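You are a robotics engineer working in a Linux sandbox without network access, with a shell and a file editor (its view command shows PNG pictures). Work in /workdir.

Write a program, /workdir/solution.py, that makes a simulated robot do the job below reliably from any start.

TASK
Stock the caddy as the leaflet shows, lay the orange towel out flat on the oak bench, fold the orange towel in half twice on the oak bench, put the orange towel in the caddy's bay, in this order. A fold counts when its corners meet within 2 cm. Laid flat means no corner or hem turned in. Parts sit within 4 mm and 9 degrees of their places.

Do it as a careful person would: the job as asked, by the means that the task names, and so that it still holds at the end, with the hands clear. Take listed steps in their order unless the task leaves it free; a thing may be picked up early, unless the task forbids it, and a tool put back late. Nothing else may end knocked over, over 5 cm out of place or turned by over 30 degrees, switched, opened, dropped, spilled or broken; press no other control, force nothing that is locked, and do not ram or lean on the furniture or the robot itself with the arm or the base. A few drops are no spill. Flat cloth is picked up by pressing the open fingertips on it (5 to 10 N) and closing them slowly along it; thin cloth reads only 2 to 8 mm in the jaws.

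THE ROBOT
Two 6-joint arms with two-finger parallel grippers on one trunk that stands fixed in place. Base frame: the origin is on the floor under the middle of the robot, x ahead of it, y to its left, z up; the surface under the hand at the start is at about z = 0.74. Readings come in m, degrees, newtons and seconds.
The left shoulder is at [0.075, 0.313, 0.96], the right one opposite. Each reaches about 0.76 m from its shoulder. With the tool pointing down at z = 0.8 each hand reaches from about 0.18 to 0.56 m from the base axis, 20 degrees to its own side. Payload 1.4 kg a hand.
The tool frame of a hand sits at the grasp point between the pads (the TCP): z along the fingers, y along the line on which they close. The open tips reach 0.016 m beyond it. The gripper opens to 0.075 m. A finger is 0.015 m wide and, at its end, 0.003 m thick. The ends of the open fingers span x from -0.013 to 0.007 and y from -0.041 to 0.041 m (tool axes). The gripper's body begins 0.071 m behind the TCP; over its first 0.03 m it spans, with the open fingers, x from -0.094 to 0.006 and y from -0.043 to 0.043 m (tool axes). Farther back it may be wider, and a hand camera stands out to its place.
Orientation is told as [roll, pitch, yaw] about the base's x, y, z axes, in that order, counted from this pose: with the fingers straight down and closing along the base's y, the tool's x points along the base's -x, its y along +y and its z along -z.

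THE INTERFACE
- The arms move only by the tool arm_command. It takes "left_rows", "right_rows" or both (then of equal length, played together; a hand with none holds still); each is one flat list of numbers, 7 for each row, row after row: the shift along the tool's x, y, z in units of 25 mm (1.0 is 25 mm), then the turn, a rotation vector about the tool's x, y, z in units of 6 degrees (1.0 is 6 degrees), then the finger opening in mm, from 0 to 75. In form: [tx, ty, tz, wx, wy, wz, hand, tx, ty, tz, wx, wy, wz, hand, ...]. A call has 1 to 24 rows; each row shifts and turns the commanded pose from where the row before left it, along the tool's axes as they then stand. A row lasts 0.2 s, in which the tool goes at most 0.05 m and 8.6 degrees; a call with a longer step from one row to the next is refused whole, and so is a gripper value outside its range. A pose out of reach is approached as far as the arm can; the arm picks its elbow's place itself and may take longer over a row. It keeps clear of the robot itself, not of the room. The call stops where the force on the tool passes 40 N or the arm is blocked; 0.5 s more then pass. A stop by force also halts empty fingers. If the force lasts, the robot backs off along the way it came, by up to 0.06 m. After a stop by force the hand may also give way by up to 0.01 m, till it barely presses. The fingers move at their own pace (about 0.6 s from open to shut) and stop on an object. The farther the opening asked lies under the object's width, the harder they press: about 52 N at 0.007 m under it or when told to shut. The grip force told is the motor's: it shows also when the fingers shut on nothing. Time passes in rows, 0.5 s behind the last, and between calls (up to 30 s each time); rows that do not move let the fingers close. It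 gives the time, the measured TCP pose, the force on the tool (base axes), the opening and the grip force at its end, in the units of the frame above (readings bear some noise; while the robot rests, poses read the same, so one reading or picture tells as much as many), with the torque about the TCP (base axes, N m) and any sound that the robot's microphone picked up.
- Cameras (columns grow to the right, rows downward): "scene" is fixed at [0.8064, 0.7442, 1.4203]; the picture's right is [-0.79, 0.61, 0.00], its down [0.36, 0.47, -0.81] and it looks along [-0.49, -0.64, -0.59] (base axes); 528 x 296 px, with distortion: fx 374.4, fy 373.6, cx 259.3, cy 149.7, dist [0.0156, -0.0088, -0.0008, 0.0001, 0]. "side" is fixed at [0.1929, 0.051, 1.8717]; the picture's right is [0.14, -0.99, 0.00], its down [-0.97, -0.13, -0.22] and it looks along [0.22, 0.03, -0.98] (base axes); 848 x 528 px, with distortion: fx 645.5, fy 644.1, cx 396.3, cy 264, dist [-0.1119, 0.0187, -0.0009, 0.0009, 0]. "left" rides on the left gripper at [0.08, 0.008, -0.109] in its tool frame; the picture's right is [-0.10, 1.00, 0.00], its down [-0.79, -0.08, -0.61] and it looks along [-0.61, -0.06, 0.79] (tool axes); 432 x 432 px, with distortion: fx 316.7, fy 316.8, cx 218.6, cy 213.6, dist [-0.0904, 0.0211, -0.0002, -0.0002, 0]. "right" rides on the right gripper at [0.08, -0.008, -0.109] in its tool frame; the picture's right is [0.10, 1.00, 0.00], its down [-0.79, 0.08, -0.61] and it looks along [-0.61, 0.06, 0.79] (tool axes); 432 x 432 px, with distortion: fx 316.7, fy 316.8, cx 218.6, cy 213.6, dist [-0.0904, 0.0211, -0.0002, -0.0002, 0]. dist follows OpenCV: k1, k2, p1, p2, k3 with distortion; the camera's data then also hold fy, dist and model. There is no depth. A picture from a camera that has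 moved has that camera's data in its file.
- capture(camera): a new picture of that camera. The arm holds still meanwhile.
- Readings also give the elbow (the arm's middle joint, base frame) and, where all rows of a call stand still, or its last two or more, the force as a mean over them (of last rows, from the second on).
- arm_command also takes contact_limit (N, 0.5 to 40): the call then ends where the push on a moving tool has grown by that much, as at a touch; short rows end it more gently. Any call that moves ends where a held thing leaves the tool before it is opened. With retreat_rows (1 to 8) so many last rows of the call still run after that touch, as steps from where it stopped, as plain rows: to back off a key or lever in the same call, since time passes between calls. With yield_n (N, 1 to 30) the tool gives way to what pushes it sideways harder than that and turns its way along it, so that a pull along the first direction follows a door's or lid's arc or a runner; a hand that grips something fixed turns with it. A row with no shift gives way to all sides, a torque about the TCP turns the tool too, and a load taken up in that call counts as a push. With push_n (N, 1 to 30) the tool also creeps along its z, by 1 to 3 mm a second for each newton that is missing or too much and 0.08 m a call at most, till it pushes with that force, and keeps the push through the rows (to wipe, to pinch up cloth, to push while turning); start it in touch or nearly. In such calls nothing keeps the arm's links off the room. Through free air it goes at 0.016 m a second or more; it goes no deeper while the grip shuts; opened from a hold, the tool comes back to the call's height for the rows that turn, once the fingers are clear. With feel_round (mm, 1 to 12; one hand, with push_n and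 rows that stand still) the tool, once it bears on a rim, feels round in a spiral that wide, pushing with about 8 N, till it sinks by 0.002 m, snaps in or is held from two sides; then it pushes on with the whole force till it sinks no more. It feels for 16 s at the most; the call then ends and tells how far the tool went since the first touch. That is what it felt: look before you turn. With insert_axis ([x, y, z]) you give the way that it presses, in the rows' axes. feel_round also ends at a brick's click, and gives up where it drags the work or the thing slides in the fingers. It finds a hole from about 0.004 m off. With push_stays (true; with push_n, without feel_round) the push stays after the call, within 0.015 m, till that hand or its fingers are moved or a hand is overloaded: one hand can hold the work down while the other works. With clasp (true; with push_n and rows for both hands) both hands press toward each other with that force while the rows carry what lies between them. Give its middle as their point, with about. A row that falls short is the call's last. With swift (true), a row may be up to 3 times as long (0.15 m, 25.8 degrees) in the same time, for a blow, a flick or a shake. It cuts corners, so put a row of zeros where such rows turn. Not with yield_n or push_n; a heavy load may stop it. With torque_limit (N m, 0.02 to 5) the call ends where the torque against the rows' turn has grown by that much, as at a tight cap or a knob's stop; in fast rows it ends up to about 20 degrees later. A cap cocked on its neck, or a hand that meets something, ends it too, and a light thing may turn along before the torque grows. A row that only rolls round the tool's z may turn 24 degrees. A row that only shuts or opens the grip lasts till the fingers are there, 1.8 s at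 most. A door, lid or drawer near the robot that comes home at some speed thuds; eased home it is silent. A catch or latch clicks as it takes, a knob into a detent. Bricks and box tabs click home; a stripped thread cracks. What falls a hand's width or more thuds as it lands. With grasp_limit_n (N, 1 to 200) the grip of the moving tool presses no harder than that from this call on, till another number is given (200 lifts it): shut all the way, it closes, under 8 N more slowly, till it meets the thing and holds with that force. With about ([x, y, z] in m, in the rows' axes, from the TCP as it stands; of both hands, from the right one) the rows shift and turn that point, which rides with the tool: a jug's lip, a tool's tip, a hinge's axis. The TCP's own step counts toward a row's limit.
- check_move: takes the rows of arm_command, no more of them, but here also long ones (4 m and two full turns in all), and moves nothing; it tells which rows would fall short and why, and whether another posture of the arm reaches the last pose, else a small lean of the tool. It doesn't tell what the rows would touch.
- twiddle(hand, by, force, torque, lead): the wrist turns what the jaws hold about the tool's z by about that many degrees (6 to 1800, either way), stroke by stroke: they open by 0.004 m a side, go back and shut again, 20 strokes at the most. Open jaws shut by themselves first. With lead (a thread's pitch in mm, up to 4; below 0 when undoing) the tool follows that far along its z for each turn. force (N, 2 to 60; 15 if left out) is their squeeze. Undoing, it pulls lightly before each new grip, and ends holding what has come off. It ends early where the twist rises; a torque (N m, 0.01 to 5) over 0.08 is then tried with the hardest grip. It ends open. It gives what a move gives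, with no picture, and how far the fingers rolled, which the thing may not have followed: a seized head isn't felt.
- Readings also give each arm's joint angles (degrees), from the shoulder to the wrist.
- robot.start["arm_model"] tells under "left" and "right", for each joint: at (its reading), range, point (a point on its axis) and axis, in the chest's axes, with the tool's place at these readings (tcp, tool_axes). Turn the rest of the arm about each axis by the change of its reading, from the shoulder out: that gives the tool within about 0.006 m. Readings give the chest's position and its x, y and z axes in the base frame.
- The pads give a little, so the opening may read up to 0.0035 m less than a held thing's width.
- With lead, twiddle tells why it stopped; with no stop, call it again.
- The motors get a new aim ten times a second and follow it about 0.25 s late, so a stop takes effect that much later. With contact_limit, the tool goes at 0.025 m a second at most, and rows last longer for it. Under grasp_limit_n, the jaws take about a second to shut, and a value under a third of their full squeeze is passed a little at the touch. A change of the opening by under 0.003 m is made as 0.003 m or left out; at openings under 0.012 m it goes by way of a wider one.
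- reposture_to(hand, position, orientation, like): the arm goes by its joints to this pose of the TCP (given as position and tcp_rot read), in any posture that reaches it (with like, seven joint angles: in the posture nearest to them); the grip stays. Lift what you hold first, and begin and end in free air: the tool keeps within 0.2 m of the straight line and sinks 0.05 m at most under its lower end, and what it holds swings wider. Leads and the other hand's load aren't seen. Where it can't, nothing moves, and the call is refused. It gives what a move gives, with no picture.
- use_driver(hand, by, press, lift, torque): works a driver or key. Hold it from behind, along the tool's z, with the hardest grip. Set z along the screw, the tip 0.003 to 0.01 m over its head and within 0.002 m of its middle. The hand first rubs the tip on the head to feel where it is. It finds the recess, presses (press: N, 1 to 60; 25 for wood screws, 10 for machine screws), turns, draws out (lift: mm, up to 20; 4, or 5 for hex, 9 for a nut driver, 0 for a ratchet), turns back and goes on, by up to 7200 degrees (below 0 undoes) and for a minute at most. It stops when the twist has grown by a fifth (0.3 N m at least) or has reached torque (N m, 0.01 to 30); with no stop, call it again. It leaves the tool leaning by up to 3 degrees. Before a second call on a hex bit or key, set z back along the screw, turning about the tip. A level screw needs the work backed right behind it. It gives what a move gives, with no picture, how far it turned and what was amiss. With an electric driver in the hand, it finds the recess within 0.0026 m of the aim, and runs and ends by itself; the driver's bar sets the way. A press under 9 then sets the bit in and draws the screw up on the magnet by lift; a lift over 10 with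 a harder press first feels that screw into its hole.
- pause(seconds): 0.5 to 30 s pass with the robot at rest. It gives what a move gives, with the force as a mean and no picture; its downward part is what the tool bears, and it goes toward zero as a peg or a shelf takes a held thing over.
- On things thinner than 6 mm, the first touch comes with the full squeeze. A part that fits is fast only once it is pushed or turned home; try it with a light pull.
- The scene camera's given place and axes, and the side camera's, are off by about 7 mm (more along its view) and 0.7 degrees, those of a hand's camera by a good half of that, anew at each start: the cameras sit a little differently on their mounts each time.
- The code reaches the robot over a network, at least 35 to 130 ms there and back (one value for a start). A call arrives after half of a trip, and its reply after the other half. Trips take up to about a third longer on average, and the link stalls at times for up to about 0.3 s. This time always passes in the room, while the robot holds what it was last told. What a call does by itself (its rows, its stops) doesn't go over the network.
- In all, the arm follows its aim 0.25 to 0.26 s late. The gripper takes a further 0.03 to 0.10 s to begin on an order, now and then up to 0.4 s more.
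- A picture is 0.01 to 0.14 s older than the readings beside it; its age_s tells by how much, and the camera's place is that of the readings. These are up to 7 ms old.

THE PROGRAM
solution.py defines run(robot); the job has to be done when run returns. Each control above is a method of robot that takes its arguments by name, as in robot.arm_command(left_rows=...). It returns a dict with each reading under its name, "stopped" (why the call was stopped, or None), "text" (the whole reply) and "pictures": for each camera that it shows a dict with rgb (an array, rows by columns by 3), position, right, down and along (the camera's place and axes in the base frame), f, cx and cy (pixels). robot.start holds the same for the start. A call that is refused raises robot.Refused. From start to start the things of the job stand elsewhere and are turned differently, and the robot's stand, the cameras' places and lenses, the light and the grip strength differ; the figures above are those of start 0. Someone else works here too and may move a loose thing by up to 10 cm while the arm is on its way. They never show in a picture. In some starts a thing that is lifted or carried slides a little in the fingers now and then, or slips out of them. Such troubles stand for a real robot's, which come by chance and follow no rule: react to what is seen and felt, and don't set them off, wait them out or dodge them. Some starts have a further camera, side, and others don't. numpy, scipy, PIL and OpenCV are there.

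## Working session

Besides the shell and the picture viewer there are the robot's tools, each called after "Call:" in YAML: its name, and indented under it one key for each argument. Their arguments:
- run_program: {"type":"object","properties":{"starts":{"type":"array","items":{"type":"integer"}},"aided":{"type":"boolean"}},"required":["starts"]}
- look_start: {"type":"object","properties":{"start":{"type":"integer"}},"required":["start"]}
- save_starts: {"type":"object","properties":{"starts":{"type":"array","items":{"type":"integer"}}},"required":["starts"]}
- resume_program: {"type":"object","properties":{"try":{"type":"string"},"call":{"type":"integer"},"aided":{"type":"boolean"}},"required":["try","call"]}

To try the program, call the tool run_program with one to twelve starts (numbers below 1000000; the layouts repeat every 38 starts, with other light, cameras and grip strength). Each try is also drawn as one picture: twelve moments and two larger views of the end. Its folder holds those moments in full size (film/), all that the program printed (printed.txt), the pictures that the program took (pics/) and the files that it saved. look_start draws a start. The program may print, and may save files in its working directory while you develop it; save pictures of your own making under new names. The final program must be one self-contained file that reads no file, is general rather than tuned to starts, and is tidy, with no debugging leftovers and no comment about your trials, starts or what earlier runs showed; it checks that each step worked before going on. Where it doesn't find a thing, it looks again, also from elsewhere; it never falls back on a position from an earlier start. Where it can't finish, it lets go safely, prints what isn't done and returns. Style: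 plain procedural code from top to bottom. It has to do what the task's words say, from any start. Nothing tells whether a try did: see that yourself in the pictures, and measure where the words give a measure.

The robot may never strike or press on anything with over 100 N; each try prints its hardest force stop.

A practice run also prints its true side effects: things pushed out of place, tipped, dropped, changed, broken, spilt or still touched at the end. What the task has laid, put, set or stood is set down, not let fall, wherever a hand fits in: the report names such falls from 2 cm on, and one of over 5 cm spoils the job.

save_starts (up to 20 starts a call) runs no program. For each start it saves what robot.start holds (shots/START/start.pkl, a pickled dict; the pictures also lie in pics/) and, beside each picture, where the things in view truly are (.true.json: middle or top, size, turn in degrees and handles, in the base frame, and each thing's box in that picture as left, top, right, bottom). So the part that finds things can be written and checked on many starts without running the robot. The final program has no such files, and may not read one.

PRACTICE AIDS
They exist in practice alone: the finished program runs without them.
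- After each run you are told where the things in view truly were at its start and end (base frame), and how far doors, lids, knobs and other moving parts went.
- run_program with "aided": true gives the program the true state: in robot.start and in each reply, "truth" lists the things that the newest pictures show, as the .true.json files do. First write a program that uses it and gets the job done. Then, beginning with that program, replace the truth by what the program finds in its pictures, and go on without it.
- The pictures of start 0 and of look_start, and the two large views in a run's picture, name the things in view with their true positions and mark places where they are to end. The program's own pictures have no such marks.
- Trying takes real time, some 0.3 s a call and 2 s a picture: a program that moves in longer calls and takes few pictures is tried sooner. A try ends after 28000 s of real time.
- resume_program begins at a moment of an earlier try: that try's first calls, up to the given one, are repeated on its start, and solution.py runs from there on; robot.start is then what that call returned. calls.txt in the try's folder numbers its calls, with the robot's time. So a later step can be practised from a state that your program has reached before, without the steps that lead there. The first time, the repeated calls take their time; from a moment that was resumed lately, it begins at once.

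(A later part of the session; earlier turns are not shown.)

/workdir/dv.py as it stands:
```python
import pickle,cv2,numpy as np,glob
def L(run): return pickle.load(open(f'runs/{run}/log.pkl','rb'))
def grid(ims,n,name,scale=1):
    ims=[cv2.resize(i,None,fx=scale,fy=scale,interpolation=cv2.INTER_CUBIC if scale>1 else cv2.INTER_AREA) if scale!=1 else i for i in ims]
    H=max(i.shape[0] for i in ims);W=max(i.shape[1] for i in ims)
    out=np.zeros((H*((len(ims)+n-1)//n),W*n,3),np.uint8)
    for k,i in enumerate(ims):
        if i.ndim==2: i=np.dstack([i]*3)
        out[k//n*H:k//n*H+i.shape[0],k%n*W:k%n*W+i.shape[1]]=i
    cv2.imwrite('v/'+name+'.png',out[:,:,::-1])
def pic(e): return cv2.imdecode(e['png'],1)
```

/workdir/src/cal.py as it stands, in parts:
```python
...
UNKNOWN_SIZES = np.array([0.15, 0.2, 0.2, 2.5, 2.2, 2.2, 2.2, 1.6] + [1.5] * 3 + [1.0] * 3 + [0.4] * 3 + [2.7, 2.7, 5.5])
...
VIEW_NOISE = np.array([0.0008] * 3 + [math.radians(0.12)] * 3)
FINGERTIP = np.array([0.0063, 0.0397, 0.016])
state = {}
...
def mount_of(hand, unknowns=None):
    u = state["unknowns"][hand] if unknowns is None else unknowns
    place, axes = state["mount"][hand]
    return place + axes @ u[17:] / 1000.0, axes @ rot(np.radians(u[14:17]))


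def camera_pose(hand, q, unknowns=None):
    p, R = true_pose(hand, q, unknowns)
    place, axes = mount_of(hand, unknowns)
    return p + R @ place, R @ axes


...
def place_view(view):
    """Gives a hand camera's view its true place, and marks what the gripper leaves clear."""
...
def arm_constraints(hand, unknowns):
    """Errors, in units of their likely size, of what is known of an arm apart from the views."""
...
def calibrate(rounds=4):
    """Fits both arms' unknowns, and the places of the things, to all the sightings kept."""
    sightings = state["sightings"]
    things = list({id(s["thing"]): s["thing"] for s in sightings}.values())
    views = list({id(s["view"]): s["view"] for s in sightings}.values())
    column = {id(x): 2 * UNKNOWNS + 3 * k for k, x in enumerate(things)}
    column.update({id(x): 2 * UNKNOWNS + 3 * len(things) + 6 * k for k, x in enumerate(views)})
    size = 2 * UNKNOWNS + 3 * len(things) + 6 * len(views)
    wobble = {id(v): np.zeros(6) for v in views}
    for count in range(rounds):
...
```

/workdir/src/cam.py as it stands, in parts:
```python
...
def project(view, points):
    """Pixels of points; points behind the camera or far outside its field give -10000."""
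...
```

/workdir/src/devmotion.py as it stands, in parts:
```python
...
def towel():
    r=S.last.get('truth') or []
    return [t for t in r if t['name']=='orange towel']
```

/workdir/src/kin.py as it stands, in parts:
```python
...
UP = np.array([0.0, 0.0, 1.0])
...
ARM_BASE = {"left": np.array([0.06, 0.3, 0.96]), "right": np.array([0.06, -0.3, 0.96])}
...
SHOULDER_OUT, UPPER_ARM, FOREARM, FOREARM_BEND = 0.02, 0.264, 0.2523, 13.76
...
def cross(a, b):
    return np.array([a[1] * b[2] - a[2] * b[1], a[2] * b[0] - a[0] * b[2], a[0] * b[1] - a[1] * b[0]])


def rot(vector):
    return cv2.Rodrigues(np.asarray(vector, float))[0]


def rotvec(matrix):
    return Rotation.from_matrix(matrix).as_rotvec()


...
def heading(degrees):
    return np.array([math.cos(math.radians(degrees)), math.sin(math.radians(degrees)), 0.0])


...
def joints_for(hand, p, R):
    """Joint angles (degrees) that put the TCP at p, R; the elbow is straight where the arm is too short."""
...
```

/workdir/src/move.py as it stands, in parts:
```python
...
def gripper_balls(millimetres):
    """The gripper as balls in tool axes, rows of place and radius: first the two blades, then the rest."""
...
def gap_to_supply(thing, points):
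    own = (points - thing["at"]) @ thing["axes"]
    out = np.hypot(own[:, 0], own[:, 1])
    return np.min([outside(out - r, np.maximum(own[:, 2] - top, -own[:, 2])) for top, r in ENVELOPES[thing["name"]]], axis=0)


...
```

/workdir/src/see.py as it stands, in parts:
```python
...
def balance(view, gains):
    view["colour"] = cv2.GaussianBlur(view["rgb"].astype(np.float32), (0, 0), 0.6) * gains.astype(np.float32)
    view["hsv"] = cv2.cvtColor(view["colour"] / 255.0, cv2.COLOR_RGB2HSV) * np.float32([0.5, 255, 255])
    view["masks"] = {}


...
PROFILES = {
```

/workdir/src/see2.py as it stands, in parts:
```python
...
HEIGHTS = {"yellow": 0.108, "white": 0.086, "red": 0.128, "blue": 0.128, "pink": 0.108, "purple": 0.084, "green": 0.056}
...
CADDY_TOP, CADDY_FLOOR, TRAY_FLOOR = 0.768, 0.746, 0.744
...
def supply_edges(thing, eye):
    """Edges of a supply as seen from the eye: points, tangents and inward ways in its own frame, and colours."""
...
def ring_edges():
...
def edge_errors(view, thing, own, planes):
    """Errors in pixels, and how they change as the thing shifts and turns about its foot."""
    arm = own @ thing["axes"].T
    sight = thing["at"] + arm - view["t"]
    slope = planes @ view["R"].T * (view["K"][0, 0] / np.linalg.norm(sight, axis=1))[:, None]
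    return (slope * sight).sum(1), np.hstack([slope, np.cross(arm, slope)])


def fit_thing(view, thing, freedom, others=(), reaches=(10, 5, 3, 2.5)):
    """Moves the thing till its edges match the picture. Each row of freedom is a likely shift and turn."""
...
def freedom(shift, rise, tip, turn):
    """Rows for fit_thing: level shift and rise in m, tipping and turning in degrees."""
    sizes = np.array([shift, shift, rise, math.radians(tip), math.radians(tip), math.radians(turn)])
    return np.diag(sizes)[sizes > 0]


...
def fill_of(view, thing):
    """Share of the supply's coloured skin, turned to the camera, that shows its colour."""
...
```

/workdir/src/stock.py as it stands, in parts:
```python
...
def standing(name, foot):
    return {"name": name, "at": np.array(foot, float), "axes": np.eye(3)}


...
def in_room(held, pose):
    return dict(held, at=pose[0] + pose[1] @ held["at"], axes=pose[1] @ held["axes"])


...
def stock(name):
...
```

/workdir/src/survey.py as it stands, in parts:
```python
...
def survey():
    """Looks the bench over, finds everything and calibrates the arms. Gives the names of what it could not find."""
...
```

View /workdir/v/a.png

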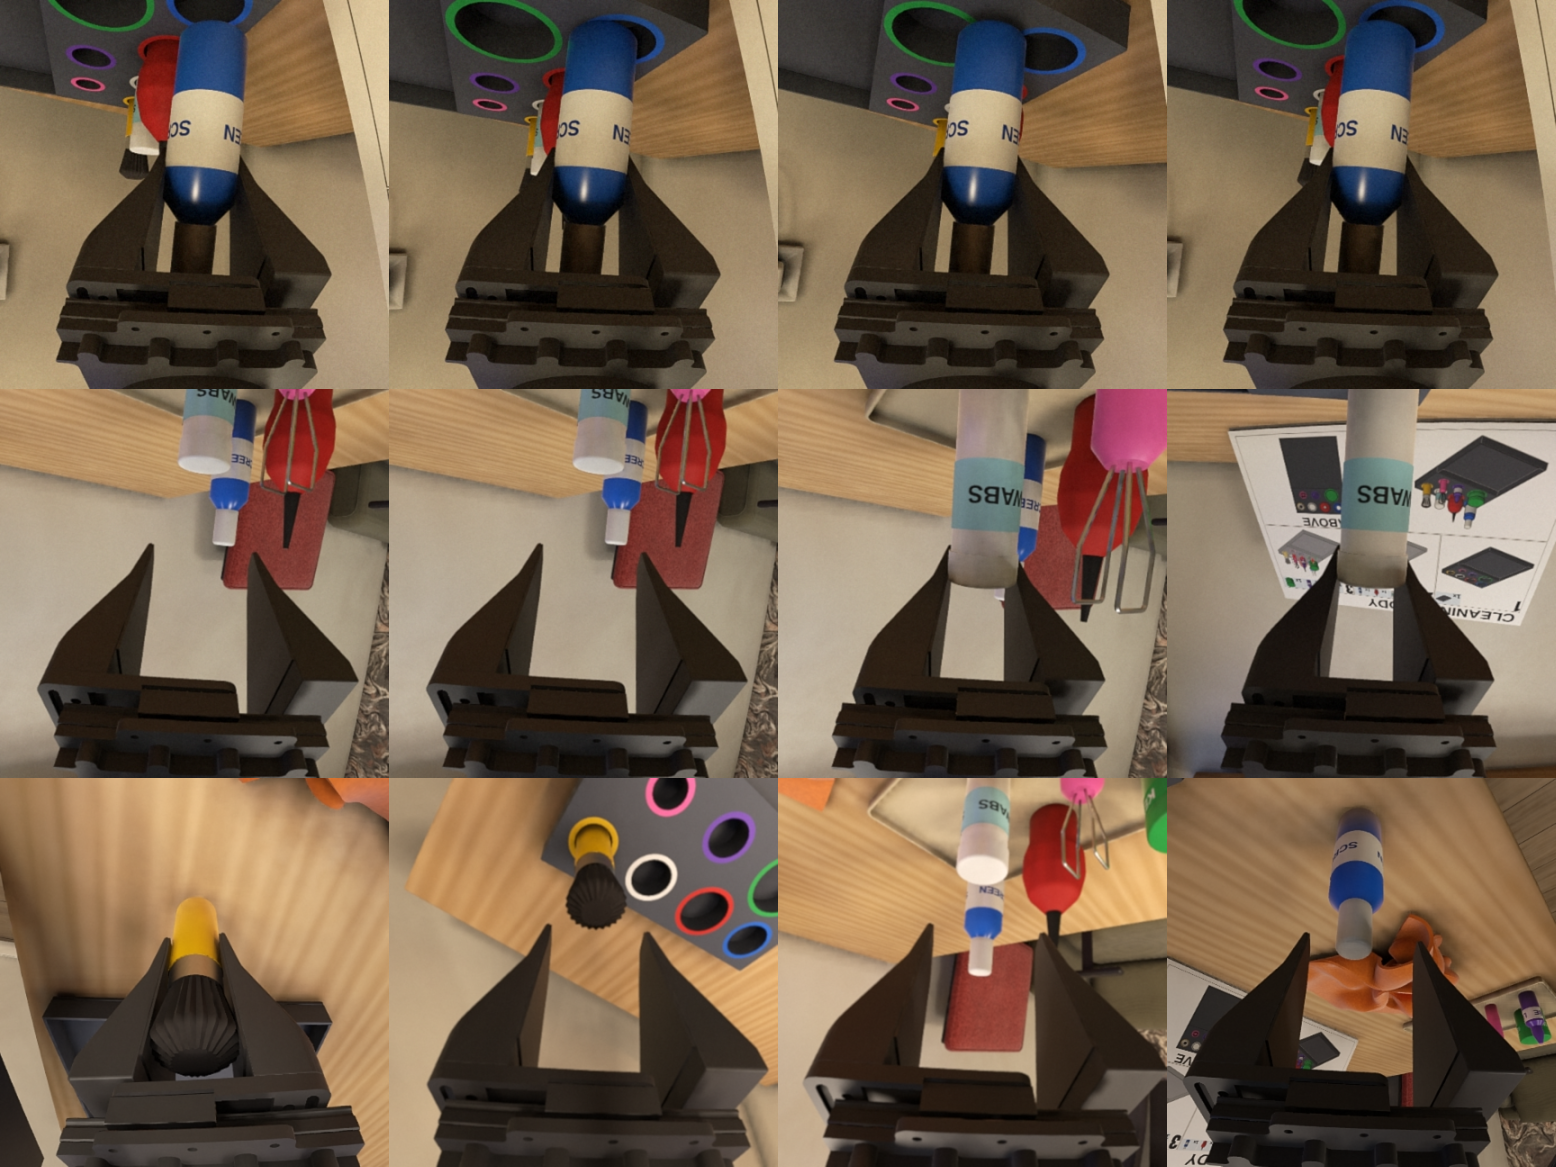

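```bash
cd /workdir && cat > lib2.py <<'EOF'
import pickle
src=''.join(open(f).read() for f in ('src/kin.py','src/cam.py','src/see.py','prof.py','src/see2.py','src/cal.py','src/bench.py','src/move.py','src/survey.py','src/stock.py'))
import os
if os.path.exists('src/towel.py'): src+=open('src/towel.py').read()
open('/tmp/all.py','w').write(src)
exec(compile(src,'/tmp/all.py','exec'))
from dv import *
NM=dict(blue='blue screen spray',red='red air blower',white='white swab tube',yellow='yellow key brush',green='green gel tub',purple='purple lube bottle',pink='pink keycap puller',caddy='grey cleaning caddy',towel='orange towel',tray='beige supplies tray')
np.set_printoptions(suppress=True,linewidth=200,legacy='1.25')
def log(*a): pass
def truth_of(t): return ''
def load(run):
    D=L(run); state.clear(); state.update(D['state']); return D['log']
def vw(e):
    v=dict(e,rgb=pic(e)); balance(v,state['gains'][e['hand']]); state['unknowns']=dict(e['unknowns']); state['things']=dict(e['things']); place_view(v); return v
def tr(e,n): return next((t for t in e['truth'] or [] if t['name']==NM[n]),None)
def draw(v,things,z=2):
    im=cv2.resize(np.clip(v['colour']*(0.6+0.4*v['clear'][...,None]),0,255).astype(np.uint8),None,fx=z,fy=z,interpolation=cv2.INTER_CUBIC)
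    for t in things:
        own=(ring_edges() if t['name']=='caddy' else supply_edges(t,v['t']))[0]
        for o,c in ((own,(255,0,255)),(t.get('edges',[own[:0]])[0],(0,255,0))):
            for q in project(v,t['at']+o@t['axes'].T): cv2.circle(im,(int((q[0]+.5)*z*4-2),int((q[1]+.5)*z*4-2)),3,c,-1,cv2.LINE_AA,2)
    return im
EOF
cat > t14.py <<'EOF'
exec(open('lib2.py').read())
D=load('012_start3'); e=D[24]; v=vw(e); p,R=v['tool']
print(np.round(e['joints']), {n:np.round(t['at'],3) for n,t in state['things'].items()})
for P in ([0.3618,0.2483,0.8356],[0.360,0.247,0.829]):
    P=np.array(P)-[0.0053,0.001,0]
    B=np.vstack(gripper_balls(52)); g=gap_to_supply(standing('pink',[0.29,0.241,0.744]),P+B[:,:3]@R.T)-B[:,3]; k=g.argmin(); print(g[k],B[k],P+R@B[k,:3])
print(np.round(R,2))
# error vs elbow
rows=[]
for s in (1,2,3,4,5,6,7,8,9,11,35):
    D=load(f'012_start{s}')
    for k,e in enumerate(D):
        if e['held'] and tr(e,e['held']['name']):
            t=in_room(e['held'],e['tool']); c=t['at']+t['axes'][:,2]*HEIGHTS[t['name']]/2
            rows.append([s,k+1,e['hand']=='right',*e['joints'],*(1000*(c-tr(e,t['name'])['centre']))])
rows=np.array(rows)
for a,b in ((0,40),(40,50),(50,60),(60,80),(80,120),(120,170)):
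    m=(rows[:,5]>a)&(rows[:,5]<=b); print(a,b,m.sum(),np.round(np.sqrt((rows[m,-3:]**2).mean(0)),1),np.round(np.abs(rows[m,-3:]).max(0),1))
print(np.round(rows[rows[:,5]<50]))
EOF
OMP_NUM_THREADS=1 python t14.py; sed -n '/#25 pick white/,/#25 gripped/p' runs/012_start3/log.txt | cut -c1-150
```

```text
[65. 50. 58. 32. 79. 17.] {'leaflet': array([ 0.605, -0.021,  0.74 ]), 'tray': array([0.314, 0.274, 0.74 ]), 'towel': array([0.425, 0.053, 0.74 ]), 'caddy': array([ 0.331, -0.326,  0.768]), 'white': array([0.355, 0.245, 0.744]), 'red': array([0.339, 0.316, 0.744]), 'blue': array([0.414, 0.324, 0.744]), 'pink': array([0.29 , 0.24 , 0.744]), 'purple': array([0.227, 0.235, 0.744]), 'green': array([0.244, 0.309, 0.744]), 'yellow': array([ 0.262, -0.472,  0.746])}
0.019589699697942043 [ 0.00265     0.0348     -0.03233333  0.        ] [0.31579536 0.25485273 0.85904345]
0.013529968366311472 [ 0.00178  0.03596 -0.042    0.     ] [0.30941158 0.25036606 0.86046723]
[[-0.53 -0.72  0.44]
 [-0.56  0.69  0.46]
 [-0.64  0.   -0.77]]
0 40 13 [14.4  3.1 12.7] [40.5  7.3 35.8]
40 50 12 [2.1 3.2 4.4] [3.7 6.5 8.8]
50 60 18 [1.9 2.4 4. ] [ 3.7  5.3 10. ]
60 80 35 [1.7 2.4 2.9] [4.7 5.8 7.1]
80 120 120 [1.7 2.  2.6] [ 5.2  5.8 17.4]
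120 170 119 [1.9 2.2 1.5] [4.7 6.9 4.8]
[[  1.  48.   1.   4.  60.  39.  61.  95. -12.  -1.   1.  -1.]
 [  2.  18.   0. -58.  60.  48.  55.  88.   2.   3.  -2.   4.]
 [  2.  26.   0. -58.  60.  47.  54.  88.   2.   1.  -2.   2.]
 [  2.  30.   1.  -5.  72.  31.  49.  53.  42. -12.   3. -27.]
 [  2.  44.   0. -58.  62.  44.  57.  90.   2.   1.  -0.   2.]
 [  2.  48.   1.   9.  68.  33.  60.  45.  61.   8.   2.   1.]
 [  2.  49.   1.   8.  77.  19.  67.  44.  61.  22.   3.   4.]
 [  2.  50.   1.   9.  67.  31.  61.  44.  61.  41.   7.  36.]
 [  2.  51.   1.   9.  71.  32.  61.  42.  61.   7.   1.   0.]
 [  2.  52.   1.   9.  71.  30.  64.  43.  61.  10.   2.   1.]
 [  2.  53.   1.   9.  70.  33.  58.  43.  61.   8.   3.   1.]
 [  2.  54.   1.   9.  73.  23.  67.  43.  61.   7.   1.  -7.]
 [  2.  55.   1.  10.  63.  50.  48.  42.  62.   3.   1.   0.]
 [  3.  26.   1.  64.  61.  45.  34.  79.  16.   4.   1.   1.]
 [  4.  18.   0.   1.  73.  40.  10. 105. -11.  -5.   3.   1.]
 [  5.  17.   0.  -7.  65.  39.  65. 117. -59.   3.   2.   2.]
 [  8.  27.   0. -62.  60.  48.  45.  89.  -4.   3.  -6.   9.]
 [  8.  44.   0. -62.  61.  43.  49.  90.  -3.  -0.   0.   7.]
 [  8.  56.   0. -62.  63.  45.  45.  89.  -4.  -1.   1.   7.]
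 [  8.  66.   0. -62.  64.  46.  45.  88.  -4.  -1.  -0.   4.]
 [  8.  74.   0. -62.  61.  50.  43.  90.  -4.  -2.   3.   3.]
 [  9.  35.   1.  51.  69.  40.  11.  72.  15.   1.   6.   0.]
 [  9.  47.   0.  -4.  67.  34.  63.  93.   2.   4.   1.   2.]
 [  9.  57.   1.  52.  71.  29.  34.  87.   5.   4.   5.   1.]
 [ 35.  17.   0.   2.  62.  46.  45.  87.   1.  -3.   6.   3.]]
136 #25 pick white m0.65 n60 err[5.3 1.1 0.8] tilt 0
138 #25 move r 6  [0.3618 0.2483 0.8356] [1.6 1.1 6.8] 52.4  
139 #25 nudge r [-1.6 -1.1 -5. ] [ 0.9  2.1 -0.9] [0.1 0.6 1. ] 
139 #25 nudge r [-2.5 -3.2 -5. ] [ -4.8  -9.4 -22.7] [ 0.7  4.7 -0.8] 
140 #25 nudge r [2.3 5.  5. ] [ 4.7  9.2 19.6] [-0.6  0.1 -0.1] 
141 #25 nudge r [-2.4 -3.  -2.7] [ -2.4  -4.9 -11.7] [ 0.8  2.5 -0.5] 
142 #25 nudge r [0.  1.9 5. ] [-0.2 -0.7  1.7] [-1.2 -2.6 -0.1] 
143 #25 nudge r [0.2 2.6 5. ] [ 2.   5.4 13.9] [-1.9 -3.2  0. ] 
144 #25 gripped white 0.0301
```

```bash
cd /workdir && cat > t14.py <<'EOF'
exec(open('lib2.py').read())
rows=[]
for s in (1,2,3,4,5,6,7,8,9,11,35):
    D=load(f'012_start{s}')
    for k,e in enumerate(D):
        if e['held'] and tr(e,e['held']['name']):
            t=in_room(e['held'],e['tool']); c=t['at']+t['axes'][:,2]*HEIGHTS[t['name']]/2
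            q=joints_for(e['hand'],*e['tool'])
            rows.append([s,k+1,e['hand']=='right',*e['joints'][1:5],*q[1:5],e['unknowns'][e['hand']][3],*(1000*(c-tr(e,t['name'])['centre']))])
rows=np.array(rows)
print(np.round(rows[(rows[:,4]<42)|(rows[:,8]<42)]))
EOF
OMP_NUM_THREADS=1 python t14.py; head -5 runs/012_start10/log.txt | cut -c1-200; python - <<'EOF'
exec(open('lib2.py').read())
D=load('012_start10'); print(state['tips'].keys(), state['things'].keys())
grid([pic(e) for e in D[:8]],4,'a',0.8)
EOF
```

```text
[[  1.  48.   1.  60.  39.  61.  95.  61.  38.  63.  95.   0.  -1.   1.  -1.]
 [  2.  30.   1.  72.  31.  49.  53.  62.  50.  35.  53.  -6. -12.   3. -27.]
 [  2.  48.   1.  68.  33.  60.  45.  59.  50.  48.  45.  -6.   8.   2.   1.]
 [  2.  49.   1.  77.  19.  67.  44.  64.  45.  50.  44.  -6.  22.   3.   4.]
 [  2.  50.   1.  67.  31.  61.  44.  58.  49.  49.  44.  -6.  41.   7.  36.]
 [  2.  51.   1.  71.  32.  61.  42.  62.  50.  48.  42.  -6.   7.   1.   0.]
 [  2.  52.   1.  71.  30.  64.  43.  61.  49.  51.  44.  -6.  10.   2.   1.]
 [  2.  53.   1.  70.  33.  58.  43.  61.  50.  45.  44.  -6.   8.   3.   1.]
 [  2.  54.   1.  73.  23.  67.  43.  61.  46.  52.  44.  -6.   7.   1.  -7.]
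 [  3.  26.   1.  61.  45.  34.  79.  64.  40.  38.  80.   2.   4.   1.   1.]
 [  4.  18.   0.  73.  40.  10. 105.  75.  36.  13. 105.   0.  -5.   3.   1.]
 [  5.  17.   0.  65.  39.  65. 117.  59.  52.  56. 117.  -5.   3.   2.   2.]
 [  8.  18.   0.  58.  53.  42.  89.  66.  38.  57.  91.   7.   4.  -5.  10.]
 [  8.  27.   0.  60.  48.  45.  89.  71.  30.  61.  91.   6.   3.  -6.   9.]
 [  8.  44.   0.  61.  43.  49.  90.  70.  28.  63.  92.   7.  -0.   0.   7.]
 [  8.  56.   0.  63.  45.  45.  89.  71.  33.  58.  91.   7.  -1.   1.   7.]
 [  8.  66.   0.  64.  46.  45.  88.  71.  35.  57.  90.   7.  -1.  -0.   4.]
 [  8.  74.   0.  61.  50.  43.  90.  67.  40.  54.  92.   7.  -2.   3.   3.]
 [  9.  35.   1.  69.  40.  11.  72.  73.  33.  18.  75.   3.   1.   6.   0.]
 [  9.  47.   0.  67.  34.  63.  93.  61.  44.  56.  90.  -3.   4.   1.   2.]
 [  9.  57.   1.  71.  29.  34.  87.  79.  14.  45.  90.   3.   4.   5.   1.]
 [  9.  58.   1.  58.  53.  48. 123.  64.  42.  57. 125.   3.   3.   5.  -7.]]
2 #0 move l 8  [0.2681 0.3372 0.9806] [-1.9 -2.8  0.6] 75.0  
2 #0 move r 8  [ 0.2683 -0.3418  0.9795] [-1.7 -1.8 -0.5] 75.0  
4 #2 move l 6  [0.4333 0.3315 0.9789] [ 3.3  1.5 -1.1] 75.0  
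4 #2 move r 6  [ 0.4331 -0.3291  0.979 ] [ 3.1  0.9 -1. ] 75.0  
6 #4 move l 6  [0.4191 0.1589 0.9684] [-0.9 -1.1 -1.6] 75.0  
dict_keys(['left']) dict_keys(['caddy', 'yellow', 'white', 'red', 'blue', 'pink', 'purple', 'green'])
```

View /workdir/v/a.png

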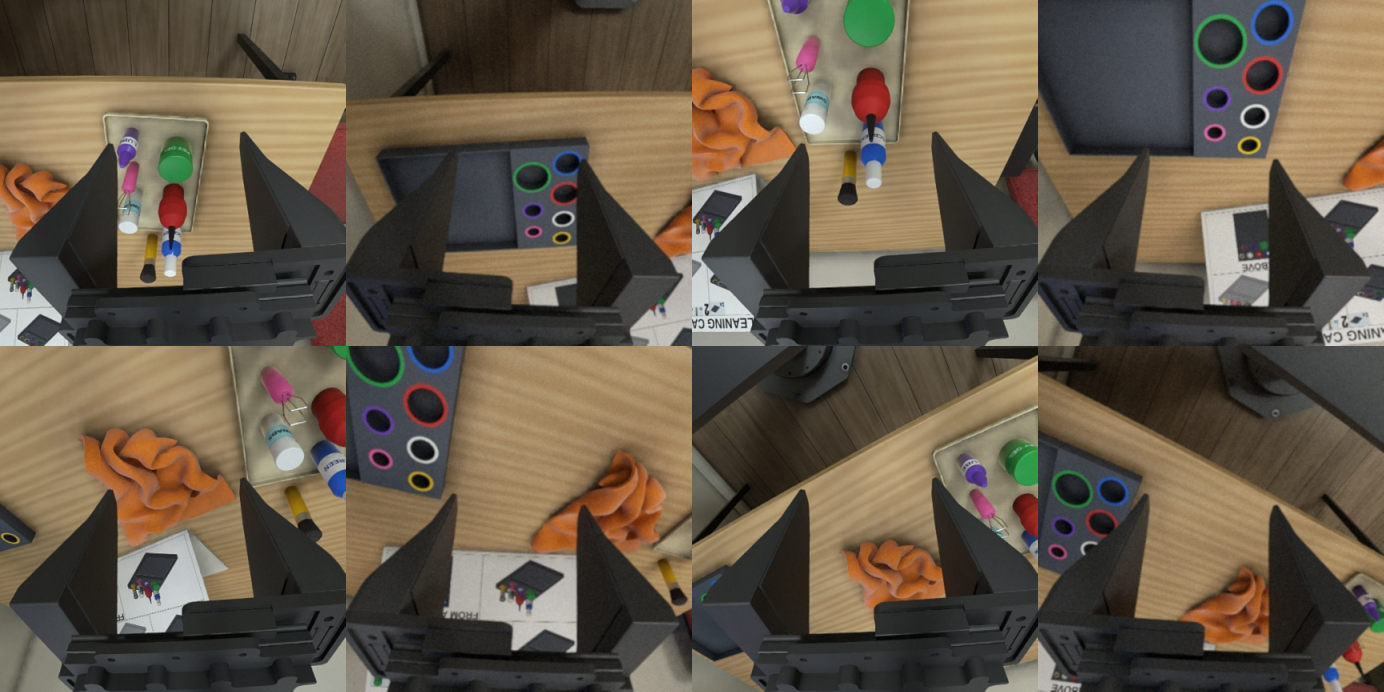

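```bash
cd /workdir
grep -E '#7[01] (carried|held|gripped)' runs/012_start5/log.txt | cut -c1-170; for s in 1 2 3 4 5 6 7 8 9 11 35; do echo -n "$s:$(grep -c ' pick ' runs/012_start$s/log.txt)/$(grep -c ' gripped ' runs/012_start$s/log.txt) "; done; echo; cat > t14.py <<'EOF'
exec(open('lib2.py').read())
D=load('012_start10')
V=[vw(e) for e in D if e['hand']=='right']
hand='right'
for views in (V[:4],V):
    bright = np.max([v["colour"].max(2) / np.percentile(v["colour"][:150].max(2), 75) for v in views], axis=0)
    camera = dict(views[0], t=state["mount"][hand][0], R=state["mount"][hand][1]); tips=[]
    for side in (-1, 1):
        u, v = np.round(project(camera, FINGERTIP * [1, side, 1])).astype(int)
        window = cv2.resize(bright[v - 36:v + 50, u - 40:u + 40], None, fx=4, fy=4, interpolation=cv2.INTER_CUBIC)
        level = (np.percentile(window[-40:], 15) + np.median(window[:80])) / 2
        labels = ndimage.label(window < level)[0]
        bottom = labels[-1][labels[-1] > 0]
        rows, columns = np.nonzero(labels == np.bincount(bottom).argmax())
        near = rows < rows.min() + 12
        print(u,v,rows.min(),np.ptp(columns[near]),u - 40 + (columns[near].mean() + 0.5) / 4 - 0.5, v - 36 + rows.min() / 4 - 0.5)
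D=load('012_start7'); v=vw(D[44]); k=state['things']['blue']; others=[t for t in state['things'].values() if t['name'] in PROFILES]
f=fit_thing(v,k,freedom(.01,.0006,.3,0),others); print(f['match'],f['whole'],fill_of(v,f),f['at']-k['at'])
ims=[draw(v,[f],2)]
D=load('012_start5')
ims+=[cv2.resize(pic(D[k]),None,fx=2,fy=2) for k in (70,)]
grid(ims,2,'a',0.8)
EOF
OMP_NUM_THREADS=1 python t14.py; cat tt.py
```

```text
565 #70 gripped green 0.0507
567 #71 carried green err[ 4.8  5.  17.4] tilt 0 tool [-0.  0.] 50.1
567 #71 held right green (0.74, array([ -2. ,  -1.6, -17.1])) m0.74 n54 err[2.9 3.4 0.3] tilt 0
1:16/14 2:8/8 3:11/10 4:14/14 5:14/14 6:17/14 7:17/14 8:16/14 9:14/11 11:11/11 35:14/14 
132 165 170 69 116.42465753424658 171.0
305 179 225 28 297.02804182509504 198.75
132 165 222 70 132.04235537190084 184.0
305 179 225 29 297.0574074074074 198.75
0.6470588235294118 0.4074074074074074 0.375 [ 0.00167671 -0.00088646  0.00027447]
import json,glob,numpy as np
def truth(s):
    T={}
    for f in glob.glob(f'shots/{s}/pics/*.true.json'):
        for t in json.load(open(f))['things']: T[t['name']]=t
    return T
if __name__=='__main__':
  names=set()
  for s in range(40):
    T=truth(s); names|=set(T)
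    c=T['grey cleaning caddy'];t=T['beige supplies tray'];w=T['orange towel'];b=T['oak bench'];y=T['yellow key brush']
    print(s,'cad',c['centre'][:2],c['yaw'],'tray',t['centre'][:2],t['yaw'],'yel',y['centre'],'tow',w['centre'][:2],w['lies_open'],'bench',b['top'],'leaf',T.get('caddy leaflet',{}).get('centre'),len(T))
  print(names)
```

View /workdir/v/a.png

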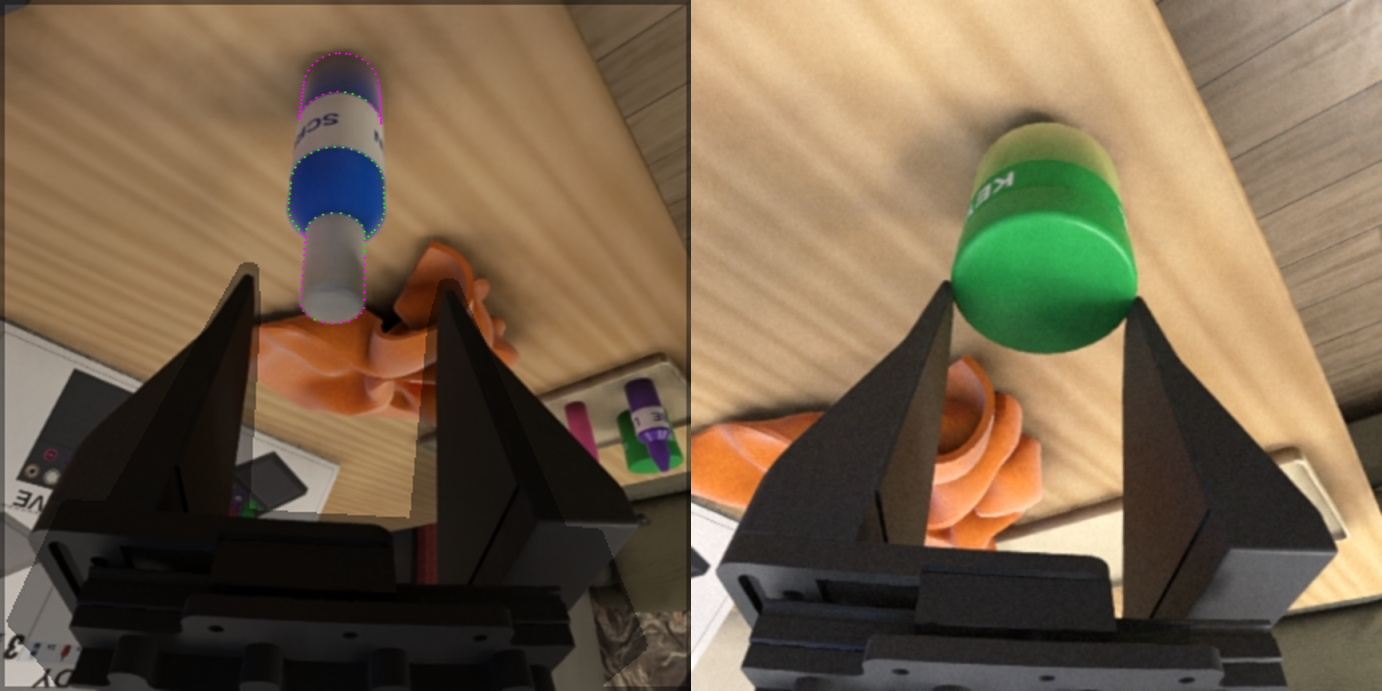

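```bash
cd /workdir && for s in 1 6 7 8; do grep -E ' pick |MOVED' runs/012_start$s/log.txt | awk '{print $2,$4}' | tr '\n' ';'; echo; done; grep -B8 '#71 carried' runs/012_start5/log.txt | cut -c1-150; python -c "
from dv import *
for s in (1,6,7,8):
    D=L(f'012_start{s}')['log']; T={}
    for k,e in enumerate(D):
        for t in e['truth'] or []:
            if 'centre' in t and 'towel' not in t['name'] and not e['held']:
                o=T.get(t['name'])
                if o and np.linalg.norm(np.subtract(o[1],t['centre']))>0.008 and not any(x['held'] for x in D[o[0]:k]): print(s,o[0]+1,k+1,t['name'],o[1],t['centre'])
                T[t['name']]=(k,t['centre'])
"
```

```text
#16 yellow;#20 yellow;#21 yellow;#25 white;#29 white;#30 white;#34 red;#38 red;#42 blue;#46 blue;#50 pink;#54 pink;#58 purple;#62 purple;#66 green;#70 green;
#15 yellow;#19 yellow;#20 yellow;#24 white;#28 white;#29 white;#33 red;#37 red;#38 red;#42 blue;#46 blue;#50 pink;#54 pink;#60 purple;#64 purple;#68 green;#72 green;
#15 yellow;#19 yellow;#23 white;#27 white;#33 red;#37 red;#41 blue;#45 blue;#50 blue;#55 blue;#59 pink;#63 pink;#67 purple;#71 purple;#75 green;#79 green;#80 green;
#16 yellow;#20 yellow;#21 yellow;#25 white;#29 white;#30 white;#34 red;#38 red;#42 blue;#46 blue;#54 pink;#58 pink;#64 purple;#68 purple;#72 green;#76 green;
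553 #69 travel l 0.0 0.02 [0.052 0.075]
558 #69 move l 13  [0.286  0.3907 0.9691] [-4.   0.7 -0.9] 63.7  
558 #69 travel r 0.03 0.016 [0.071 0.06 ]
561 #69 move r 15  [ 0.3192 -0.0059  0.8683] [ 2.  -1.5 -3.4] 71.6  
561 #70 pick green m0.78 n65 err[3.  1.5 0.1] tilt 0
563 #70 move r 6  [0.322  0.0022 0.7953] [ 0.1 -0.3  3.2] 71.6  
565 #70 gripped green 0.0507
567 #70 move r 5  [0.3225 0.0028 0.8237] [ 1.5  0.4 -0.5] 50.1  
567 #71 carried green err[ 4.8  5.  17.4] tilt 0 tool [-0.  0.] 50.1
7 78 79 green gel tub [0.304, -0.079, 0.768] [0.275, -0.14, 0.768]
```

```bash
cd /workdir && ls runs/012_start2 runs/012_start2/film | head -30; grep -n -E ' 36[0-6]\.' runs/012_start2/calls.txt | cut -c1-200; ls runs/012_start2/pics | tail -32 | head -8; cat $(ls runs/012_start2/pics/*.json | tail -1) | cut -c1-600
```

```text
runs/012_start2:
calls.txt
film
film.png
log.pkl
log.txt
pics
printed.txt
solution.py

runs/012_start2/film:
00_0s.png
01_22s.png
02_60s.png
03_78s.png
04_103s.png
05_122s.png
06_152s.png
07_185s.png
08_231s.png
09_276s.png
10_342s.png
11_396s.png
237:237 360.0 s arm_command
238:238 361.1 s arm_command
239:239 362.4 s arm_command
240:240 362.5 s capture
241:241 363.9 s arm_command
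242:242 364.0 s capture
243:243 366.6 s arm_command
214_right.json
214_right.png
232_right.json
232_right.png
235_left.json
235_left.png
244_left.json
244_left.png
{"position": [0.5554, -0.1851, 0.8422], "right": [0.8471, 0.522, -0.1001], "down": [0.1007, 0.0272, 0.9945], "along": [0.5218, -0.8526, -0.0296], "f": 316.7, "cx": 218.6, "cy": 213.6, "fy": 316.8, "dist": [-0.0904, 0.0211, -0.0002, -0.0002, 0], "model": "radial", "age_s": 0.036}
```

```bash
cd /workdir && cat > t15.py <<'EOF'
exec(open('lib2.py').read())
import sys
OUT={}
for s in (1,2,3,4,5,6,7,8,9,11,35):
    D=load(f'012_start{s}'); U=dict(state['unknowns'])
    byq={(e['hand'],tuple(np.round(e['joints'],5))):e for e in D}
    groups={}
    for g in state['sightings']: groups.setdefault(id(g['view']),[]).append(g)
    obs={'left':[],'right':[]}
    for gs in groups.values():
        v=gs[0]['view']; e=byq[(v['hand'],tuple(np.round(v['joints'],5)))]
        t,R=camera_pose(v['hand'],v['joints']); cam={'K':v['K'],'t':t,'R':R}
        H=np.zeros((6,6)); b=np.zeros(6)
        for g in gs:
            n=g['thing']['name']; T=tr(e,n)
            if not T or T.get('tilt',0)>2: continue
            if n=='caddy':
                A=rot(UP*np.radians(T['yaw'])); th=dict(name=n,at=np.array([*T['centre'][:2],CADDY_TOP])+A@[0.0008,-0.0016,0],axes=A)
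            else: th=dict(name=n,at=np.array(T['centre'])-UP*HEIGHTS[n]/2,axes=g['thing']['axes'])
            err,sl=edge_errors(cam,th,*g['edges'])
            J=-np.hstack([sl[:,:3],sl[:,3:]+np.cross(th['at']-t,sl[:,:3])]); w=min(1,(60 if n=='caddy' else 12)/len(err))/0.5
            Jt=sl[:,[0,1,2,5]]*[.0004,.0004,.0003,.005*(n=='caddy')]
            W=np.linalg.inv(np.eye(len(err))/w+Jt@Jt.T)
            H+=J.T@W@J; b+=J.T@W@err
        if not H.any(): continue
        H+=np.eye(6)*1e-2
        d=-np.linalg.solve(H,b); C=np.linalg.inv(H)+np.diag(VIEW_NOISE**2)
        w_,V_=np.linalg.eigh(C); Lm=(V_/np.sqrt(w_)).T
        obs[v['hand']].append((v['joints'],t,R,d,Lm))
    held={'left':[],'right':[]}
    for e in D:
        if e['held'] and tr(e,e['held']['name']) and e['held']['name']!='red' and e['joints'][2]>36 and not (s==5 and e['held']['name']=='green'):
            h=e['held']; held[e['hand']].append((e['joints'],h['at']+h['axes'][:,2]*HEIGHTS[h['name']]/2,np.array(tr(e,h['name'])['centre'])))
    for h in obs: OUT[s,h]=dict(obs=[o for o in obs[h] if o[0][2]>36],held=held[h],u=U[h],mount=state['mount'][h],tips=state['tips'][h])
pickle.dump(OUT,open('/tmp/OBS.pkl','wb'))
print({k:(len(v['obs']),len(v['held'])) for k,v in OUT.items()})
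EOF
OMP_NUM_THREADS=1 python t15.py | cut -c1-300
cat > t16.py <<'EOF'
exec(open('lib2.py').read())
import sys
O=pickle.load(open('/tmp/OBS.pkl','rb'))
base=true_pose
def variant(hand,q,u,x):
    # x: extra unknowns: sag gains, base tilt
    upper, fore, wrist = np.sin(np.radians([q[1], q[1] + q[2] - FOREARM_BEND, q[1] + q[2] + q[3]]))
    dq=np.array([0,x[0]*upper+x[1]*fore+x[9]*(q[1]-30)/30,x[2]*fore+x[10]*(q[2]-90)/30,x[3]*wrist+x[11]*(q[3]-50)/30,x[12]*(q[4]-90)/30,x[13]*q[5]/30]); dq[0]=x[8]*q[0]/30
    p,R=base(hand,q+dq,u)
    T=rot(np.radians([x[4],x[5],0])); p=ARM_BASE[hand]+T@(p-ARM_BASE[hand]); R=T@R
    p=p+(heading(q[0])*x[6]+heading(q[0]+90)*x[7])/1000
    return p,R
NX=14
def resid(key,z):
    d=O[key]; hand=key[1]; state['mount']={hand:d['mount']}; state['tips']={hand:d['tips']}; state['touches']={hand:[]}
    u,x=z[:20],z[20:]; out=[arm_constraints(hand,u)[20:]]
    place,axes=mount_of(hand,u)
    for q,t,R,dd,Lm in d['obs']:
        p,A=variant(hand,q,u,x); out.append(Lm@(np.concatenate([p+A@place-t,rotvec(A@axes@R.T)])-dd))
    for q,c,T in d['held']:
        p,A=variant(hand,q,u,x); out.append((p+A@c-T)/0.0016)
    return np.concatenate(out)
LIN={}
for key in O:
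    z=np.concatenate([O[key]['u'],np.zeros(NX)]); r=resid(key,z)
    J=np.column_stack([(resid(key,z+0.01*e)-r)/0.01 for e in np.eye(len(z))]); LIN[key]=(J,r-J@z)
pickle.dump(LIN,open('/tmp/LIN.pkl','wb'))
EOF
OMP_NUM_THREADS=1 python t16.py
cat > t17.py <<'EOF'
exec(open('lib2.py').read())
LIN=pickle.load(open('/tmp/LIN.pkl','rb'))
names='d1 d2 d3 d4 d5 d6 tw tz hx hy hz bx by bz cr1 cr2 cr3 cx cy cz s2u s2f s3 s4 btx bty rad tan g1 g2 g3 g4 g5 g6'.split()
def fit(sig,mu):
    Z=[];V=[];ev=0;chi=[]
    for key,(J,r) in LIN.items():
        w=np.ones(len(r))
        for it in range(3):
            H=(J*w[:,None]).T@J+np.diag(1/sig**2); z=np.linalg.solve(H,-(J*w[:,None]).T@r+mu/sig**2); e=J@z+r; w=1/(1+e**2/9)
        Z.append(z);V.append(np.diag(np.linalg.inv(H))); ev+=(9*np.log1p(e**2/9)).sum()+(((z-mu)/sig)**2).sum()+np.linalg.slogdet(H)[1]+2*np.log(sig).sum(); chi.append(np.sqrt((e**2).mean()))
    return np.array(Z),np.array(V),ev,np.array(chi)
sig=np.concatenate([UNKNOWN_SIZES,np.full(14,1e-4)]); mu=np.zeros(34)
Z,V,ev,chi=fit(sig,mu); print('now',ev,np.round(chi,2))
sig[20:]=[.3,.3,.3,.5,.2,.2,2,2,.1,.1,.1,.1,.1,.1]
for it in range(60):
    Z,V,ev,chi=fit(sig,mu); mu=Z.mean(0); mu[[3,4,5,6,7]]=0; sig=np.sqrt(((Z-mu)**2+V).mean(0))
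print('em',ev,np.round(chi,2))
for n,m,s in zip(names,mu,sig): print(n,round(m,2),round(s,2),end=' | ')
print(); C=np.corrcoef(Z.T)
print([(names[i],names[j],round(C[i,j],2)) for i in range(34) for j in range(i) if abs(C[i,j])>0.62])
for n in ('d2','d3','bx','bz','rad','hx','hz','by'):
    A=np.column_stack([Z[:,3],Z[:,4],Z[:,6],np.ones(len(Z))]); c=np.linalg.lstsq(A,Z[:,names.index(n)],rcond=None)[0]; print(n,np.round(c,2))
EOF
OMP_NUM_THREADS=1 python t17.py
```

```text
{(1, 'left'): (21, 12), (1, 'right'): (24, 14), (2, 'left'): (15, 6), (2, 'right'): (13, 5), (3, 'left'): (15, 6), (3, 'right'): (20, 12), (4, 'left'): (22, 12), (4, 'right'): (24, 16), (5, 'left'): (21, 10), (5, 'right'): (23, 12), (6, 'left'): (21, 12), (6, 'right'): (23, 14), (7, 'left'): (23, 12
now 4221.581601969223 [0.91 0.68 0.68 0.86 0.79 0.97 0.75 0.8  0.59 0.71 1.09 0.76 1.01 0.59 1.26 0.79 0.74 1.33 0.91 0.82 0.78 0.82]
em 3166.3213040276664 [0.63 0.56 0.55 0.91 0.5  0.67 0.56 0.66 0.64 0.64 0.74 0.7  0.62 0.53 0.84 0.57 0.63 1.16 0.55 0.65 0.61 0.62]
d1 -0.06 0.37 | d2 0.33 0.03 | d3 -0.08 0.02 | d4 0.0 2.91 | d5 0.0 1.45 | d6 0.0 2.41 | tw 0.0 0.17 | tz 0.0 0.74 | hx -0.2 0.54 | hy 0.03 0.27 | hz 1.75 0.67 | bx -0.96 0.38 | by -0.3 3.46 | bz -0.09 0.28 | cr1 -0.11 0.23 | cr2 0.07 0.27 | cr3 -0.03 0.3 | cx -0.24 2.44 | cy 0.24 2.57 | cz -0.96 3.93 | s2u 0.16 0.03 | s2f 0.35 0.03 | s3 -0.15 0.02 | s4 -0.0 0.06 | btx 0.06 0.15 | bty -0.87 0.08 | rad -0.29 0.16 | tan 0.21 0.45 | g1 0.07 0.07 | g2 -0.0 0.02 | g3 0.01 0.02 | g4 -0.03 0.02 | g5 -0.27 0.03 | g6 0.02 0.01 | 
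[('d5', 'd1', -0.91), ('hy', 'tz', -0.85), ('bx', 'd3', -0.66), ('cy', 'bz', -0.67), ('s2f', 'd2', 0.93), ('s2f', 's2u', 0.73), ('s3', 'd3', 0.95), ('s3', 'bx', -0.78), ('s4', 'd2', 0.65), ('rad', 'd3', -0.81), ('rad', 'bx', 0.75), ('rad', 's3', -0.84), ('tan', 'tw', -0.66), ('tan', 'btx', -0.66), ('g2', 's2u', 0.89), ('g3', 'g2', -0.78), ('g4', 'd2', -0.68), ('g4', 's4', -0.74), ('g4', 'g3', -0.64)]
d2 [ 0.   -0.   -0.01  0.33]
d3 [ 0.   -0.    0.01 -0.08]
bx [ 0.    0.03 -1.02 -0.95]
bz [-0.   -0.   -0.13 -0.09]
rad [-0.    0.01 -0.32 -0.29]
hx [ 0.03  0.09 -0.37 -0.2 ]
hz [-0.1  -0.1   1.91  1.76]
by [-0.36  1.18  7.74 -0.14]
```

```bash
cd /workdir && cat > t17.py <<'EOF'
exec(open('lib2.py').read())
LIN=pickle.load(open('/tmp/LIN.pkl','rb'))
names='d1 d2 d3 d4 d5 d6 tw tz hx hy hz bx by bz cr1 cr2 cr3 cx cy cz s2u s2f s3 s4 btx bty rad tan g1 g2 g3 g4 g5 g6'.split()
I=names.index
# hyper terms: (target, source, times side)
def run(terms,free,show=True):
    sig=np.full(34,1e-4); sig[[I(n) for n in free]]=np.concatenate([UNKNOWN_SIZES,[.3,.3,.3,.5,.2,.2,2,2,.1,.1,.1,.1,.1,.1]])[[I(n) for n in free]]
    c=np.zeros(len(terms)); Z={k:np.zeros(34) for k in LIN}; W={k:np.ones(len(LIN[k][1])) for k in LIN}
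    for it in range(25):
        A=np.eye(len(terms))*1e-3; B=-1e-3*c; ev=0; S=0; chi=[]
        for key,(J,r) in LIN.items():
            side=1 if key[1]=='left' else -1
            M=np.eye(34); m=np.zeros(34); G=np.zeros((34,len(terms)))
            for k,(t,s,sd) in enumerate(terms):
                f=side if sd else 1
                if s: M[I(t),I(s)]+=c[k]*f; G[I(t),k]=f*Z[key][I(s)]
                else: m[I(t)]+=c[k]*f; G[I(t),k]=f
            Jz=J@M; r0=r+J@m; w=W[key]
            H=(Jz*w[:,None]).T@Jz+np.diag(1/sig**2); Hi=np.linalg.inv(H); z=-Hi@((Jz*w[:,None]).T@r0); e=Jz@z+r0; W[key]=1/(1+e**2/9); Z[key]=z
            ev+=(9*np.log1p(e**2/9)).sum()+((z/sig)**2).sum()+np.linalg.slogdet(H)[1]+2*np.log(sig).sum(); chi.append(np.sqrt((e**2).mean()))
            S=S+z**2+np.diag(Hi); Jg=J@G; X=(Jg*w[:,None]).T@Jz
            A+=(Jg*w[:,None]).T@Jg-X@Hi@X.T; B-=(Jg*w[:,None]).T@e
        c=c+np.linalg.solve(A,B); sig=np.where(sig>2e-4,np.sqrt(S/len(LIN)),1e-4)
    sd=np.sqrt(np.diag(np.linalg.inv(A)))
    if show:
        print(round(ev),np.round(chi,2)); print(' | '.join(f"{t}~{s or 1}{'*side' if d else ''} {v:.3f}({u:.2f})" for (t,s,d),v,u in zip(terms,c,sd))); print({n:round(s,2) for n,s in zip(names,sig) if s>2e-4})
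    return ev,c,sd
free='d1 d2 d3 d4 d5 d6 tw tz hx hy hz bx by bz cr1 cr2 cr3 cx cy cz btx bty'.split()
terms=[(t,None,0) for t in 'd2 d3 s2u s2f s3 s4 bty bx bz hx hz g5 g1 rad'.split()]+[(t,None,1) for t in 'd1 by btx'.split()]
terms+=[(t,s,d) for t in ('bx','bz','bty') for s,d in (('d4',0),('d5',1),('d6',1))]+[(t,s,d) for t in ('by','btx','d1') for s,d in (('d4',1),('d5',0),('d6',0))]
ev,c,sd=run(terms,free)
while True:
    k=np.argmin(np.abs(c/sd))
    if abs(c[k]/sd[k])>3: break
    terms.pop(k); ev,c,sd=run(terms,free,False)
run(terms,free)
EOF
OMP_NUM_THREADS=1 timeout 500 python t17.py
```

```text
3061 [0.62 0.57 0.56 0.95 0.48 0.67 0.57 0.67 0.63 0.67 0.75 0.74 0.63 0.54 0.91 0.58 0.61 1.16 0.56 0.66 0.61 0.64]
d2~1 0.708(0.31) | d3~1 -0.220(0.20) | s2u~1 0.001(0.06) | s2f~1 0.277(0.32) | s3~1 -0.227(0.28) | s4~1 0.156(0.07) | bty~1 -0.865(0.05) | bx~1 -0.789(0.55) | bz~1 0.900(0.52) | hx~1 -0.180(0.16) | hz~1 2.164(0.42) | g5~1 -0.310(0.05) | g1~1 0.058(0.02) | rad~1 -1.160(0.54) | d1~1*side -0.021(0.03) | by~1*side 2.638(0.28) | btx~1*side -0.019(0.03) | bx~d4 0.009(0.05) | bx~d5*side -0.084(0.10) | bx~d6*side -0.097(0.07) | bz~d4 -0.120(0.09) | bz~d5*side -0.260(0.16) | bz~d6*side -0.267(0.11) | bty~d4 -0.015(0.01) | bty~d5*side -0.036(0.02) | bty~d6*side -0.029(0.01) | by~d4*side 0.059(0.09) | by~d5 1.387(0.16) | by~d6 -0.002(0.12) | btx~d4*side 0.037(0.01) | btx~d5 -0.035(0.02) | btx~d6 -0.001(0.01) | d1~d4*side -0.015(0.01) | d1~d5 -0.229(0.02) | d1~d6 0.035(0.01)
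{'d1': 0.08, 'd2': 0.04, 'd3': 0.04, 'd4': 2.92, 'd5': 1.47, 'd6': 2.39, 'tw': 0.17, 'tz': 0.72, 'hx': 0.48, 'hy': 0.39, 'hz': 0.94, 'bx': 0.48, 'by': 0.92, 'bz': 0.44, 'cr1': 0.26, 'cr2': 0.26, 'cr3': 0.29, 'cx': 2.41, 'cy': 2.59, 'cz': 4.06, 'btx': 0.1, 'bty': 0.09}
3090 [0.63 0.57 0.56 0.98 0.5  0.68 0.57 0.67 0.65 0.67 0.75 0.73 0.63 0.54 0.9  0.58 0.65 1.15 0.57 0.66 0.62 0.65]
d2~1 0.933(0.05) | d3~1 -0.375(0.06) | bty~1 -0.858(0.04) | hz~1 1.364(0.24) | g5~1 -0.213(0.03) | g1~1 0.096(0.01) | rad~1 -1.614(0.28) | by~1*side 2.466(0.22) | by~d5 1.353(0.16) | btx~d4*side 0.044(0.01) | d1~d5 -0.226(0.02) | d1~d6 0.031(0.01)
{'d1': 0.08, 'd2': 0.04, 'd3': 0.04, 'd4': 2.9, 'd5': 1.47, 'd6': 2.39, 'tw': 0.16, 'tz': 0.85, 'hx': 0.56, 'hy': 0.35, 'hz': 0.88, 'bx': 0.5, 'by': 0.86, 'bz': 0.64, 'cr1': 0.23, 'cr2': 0.26, 'cr3': 0.29, 'cx': 2.41, 'cy': 2.6, 'cz': 4.05, 'btx': 0.1, 'bty': 0.1}
```

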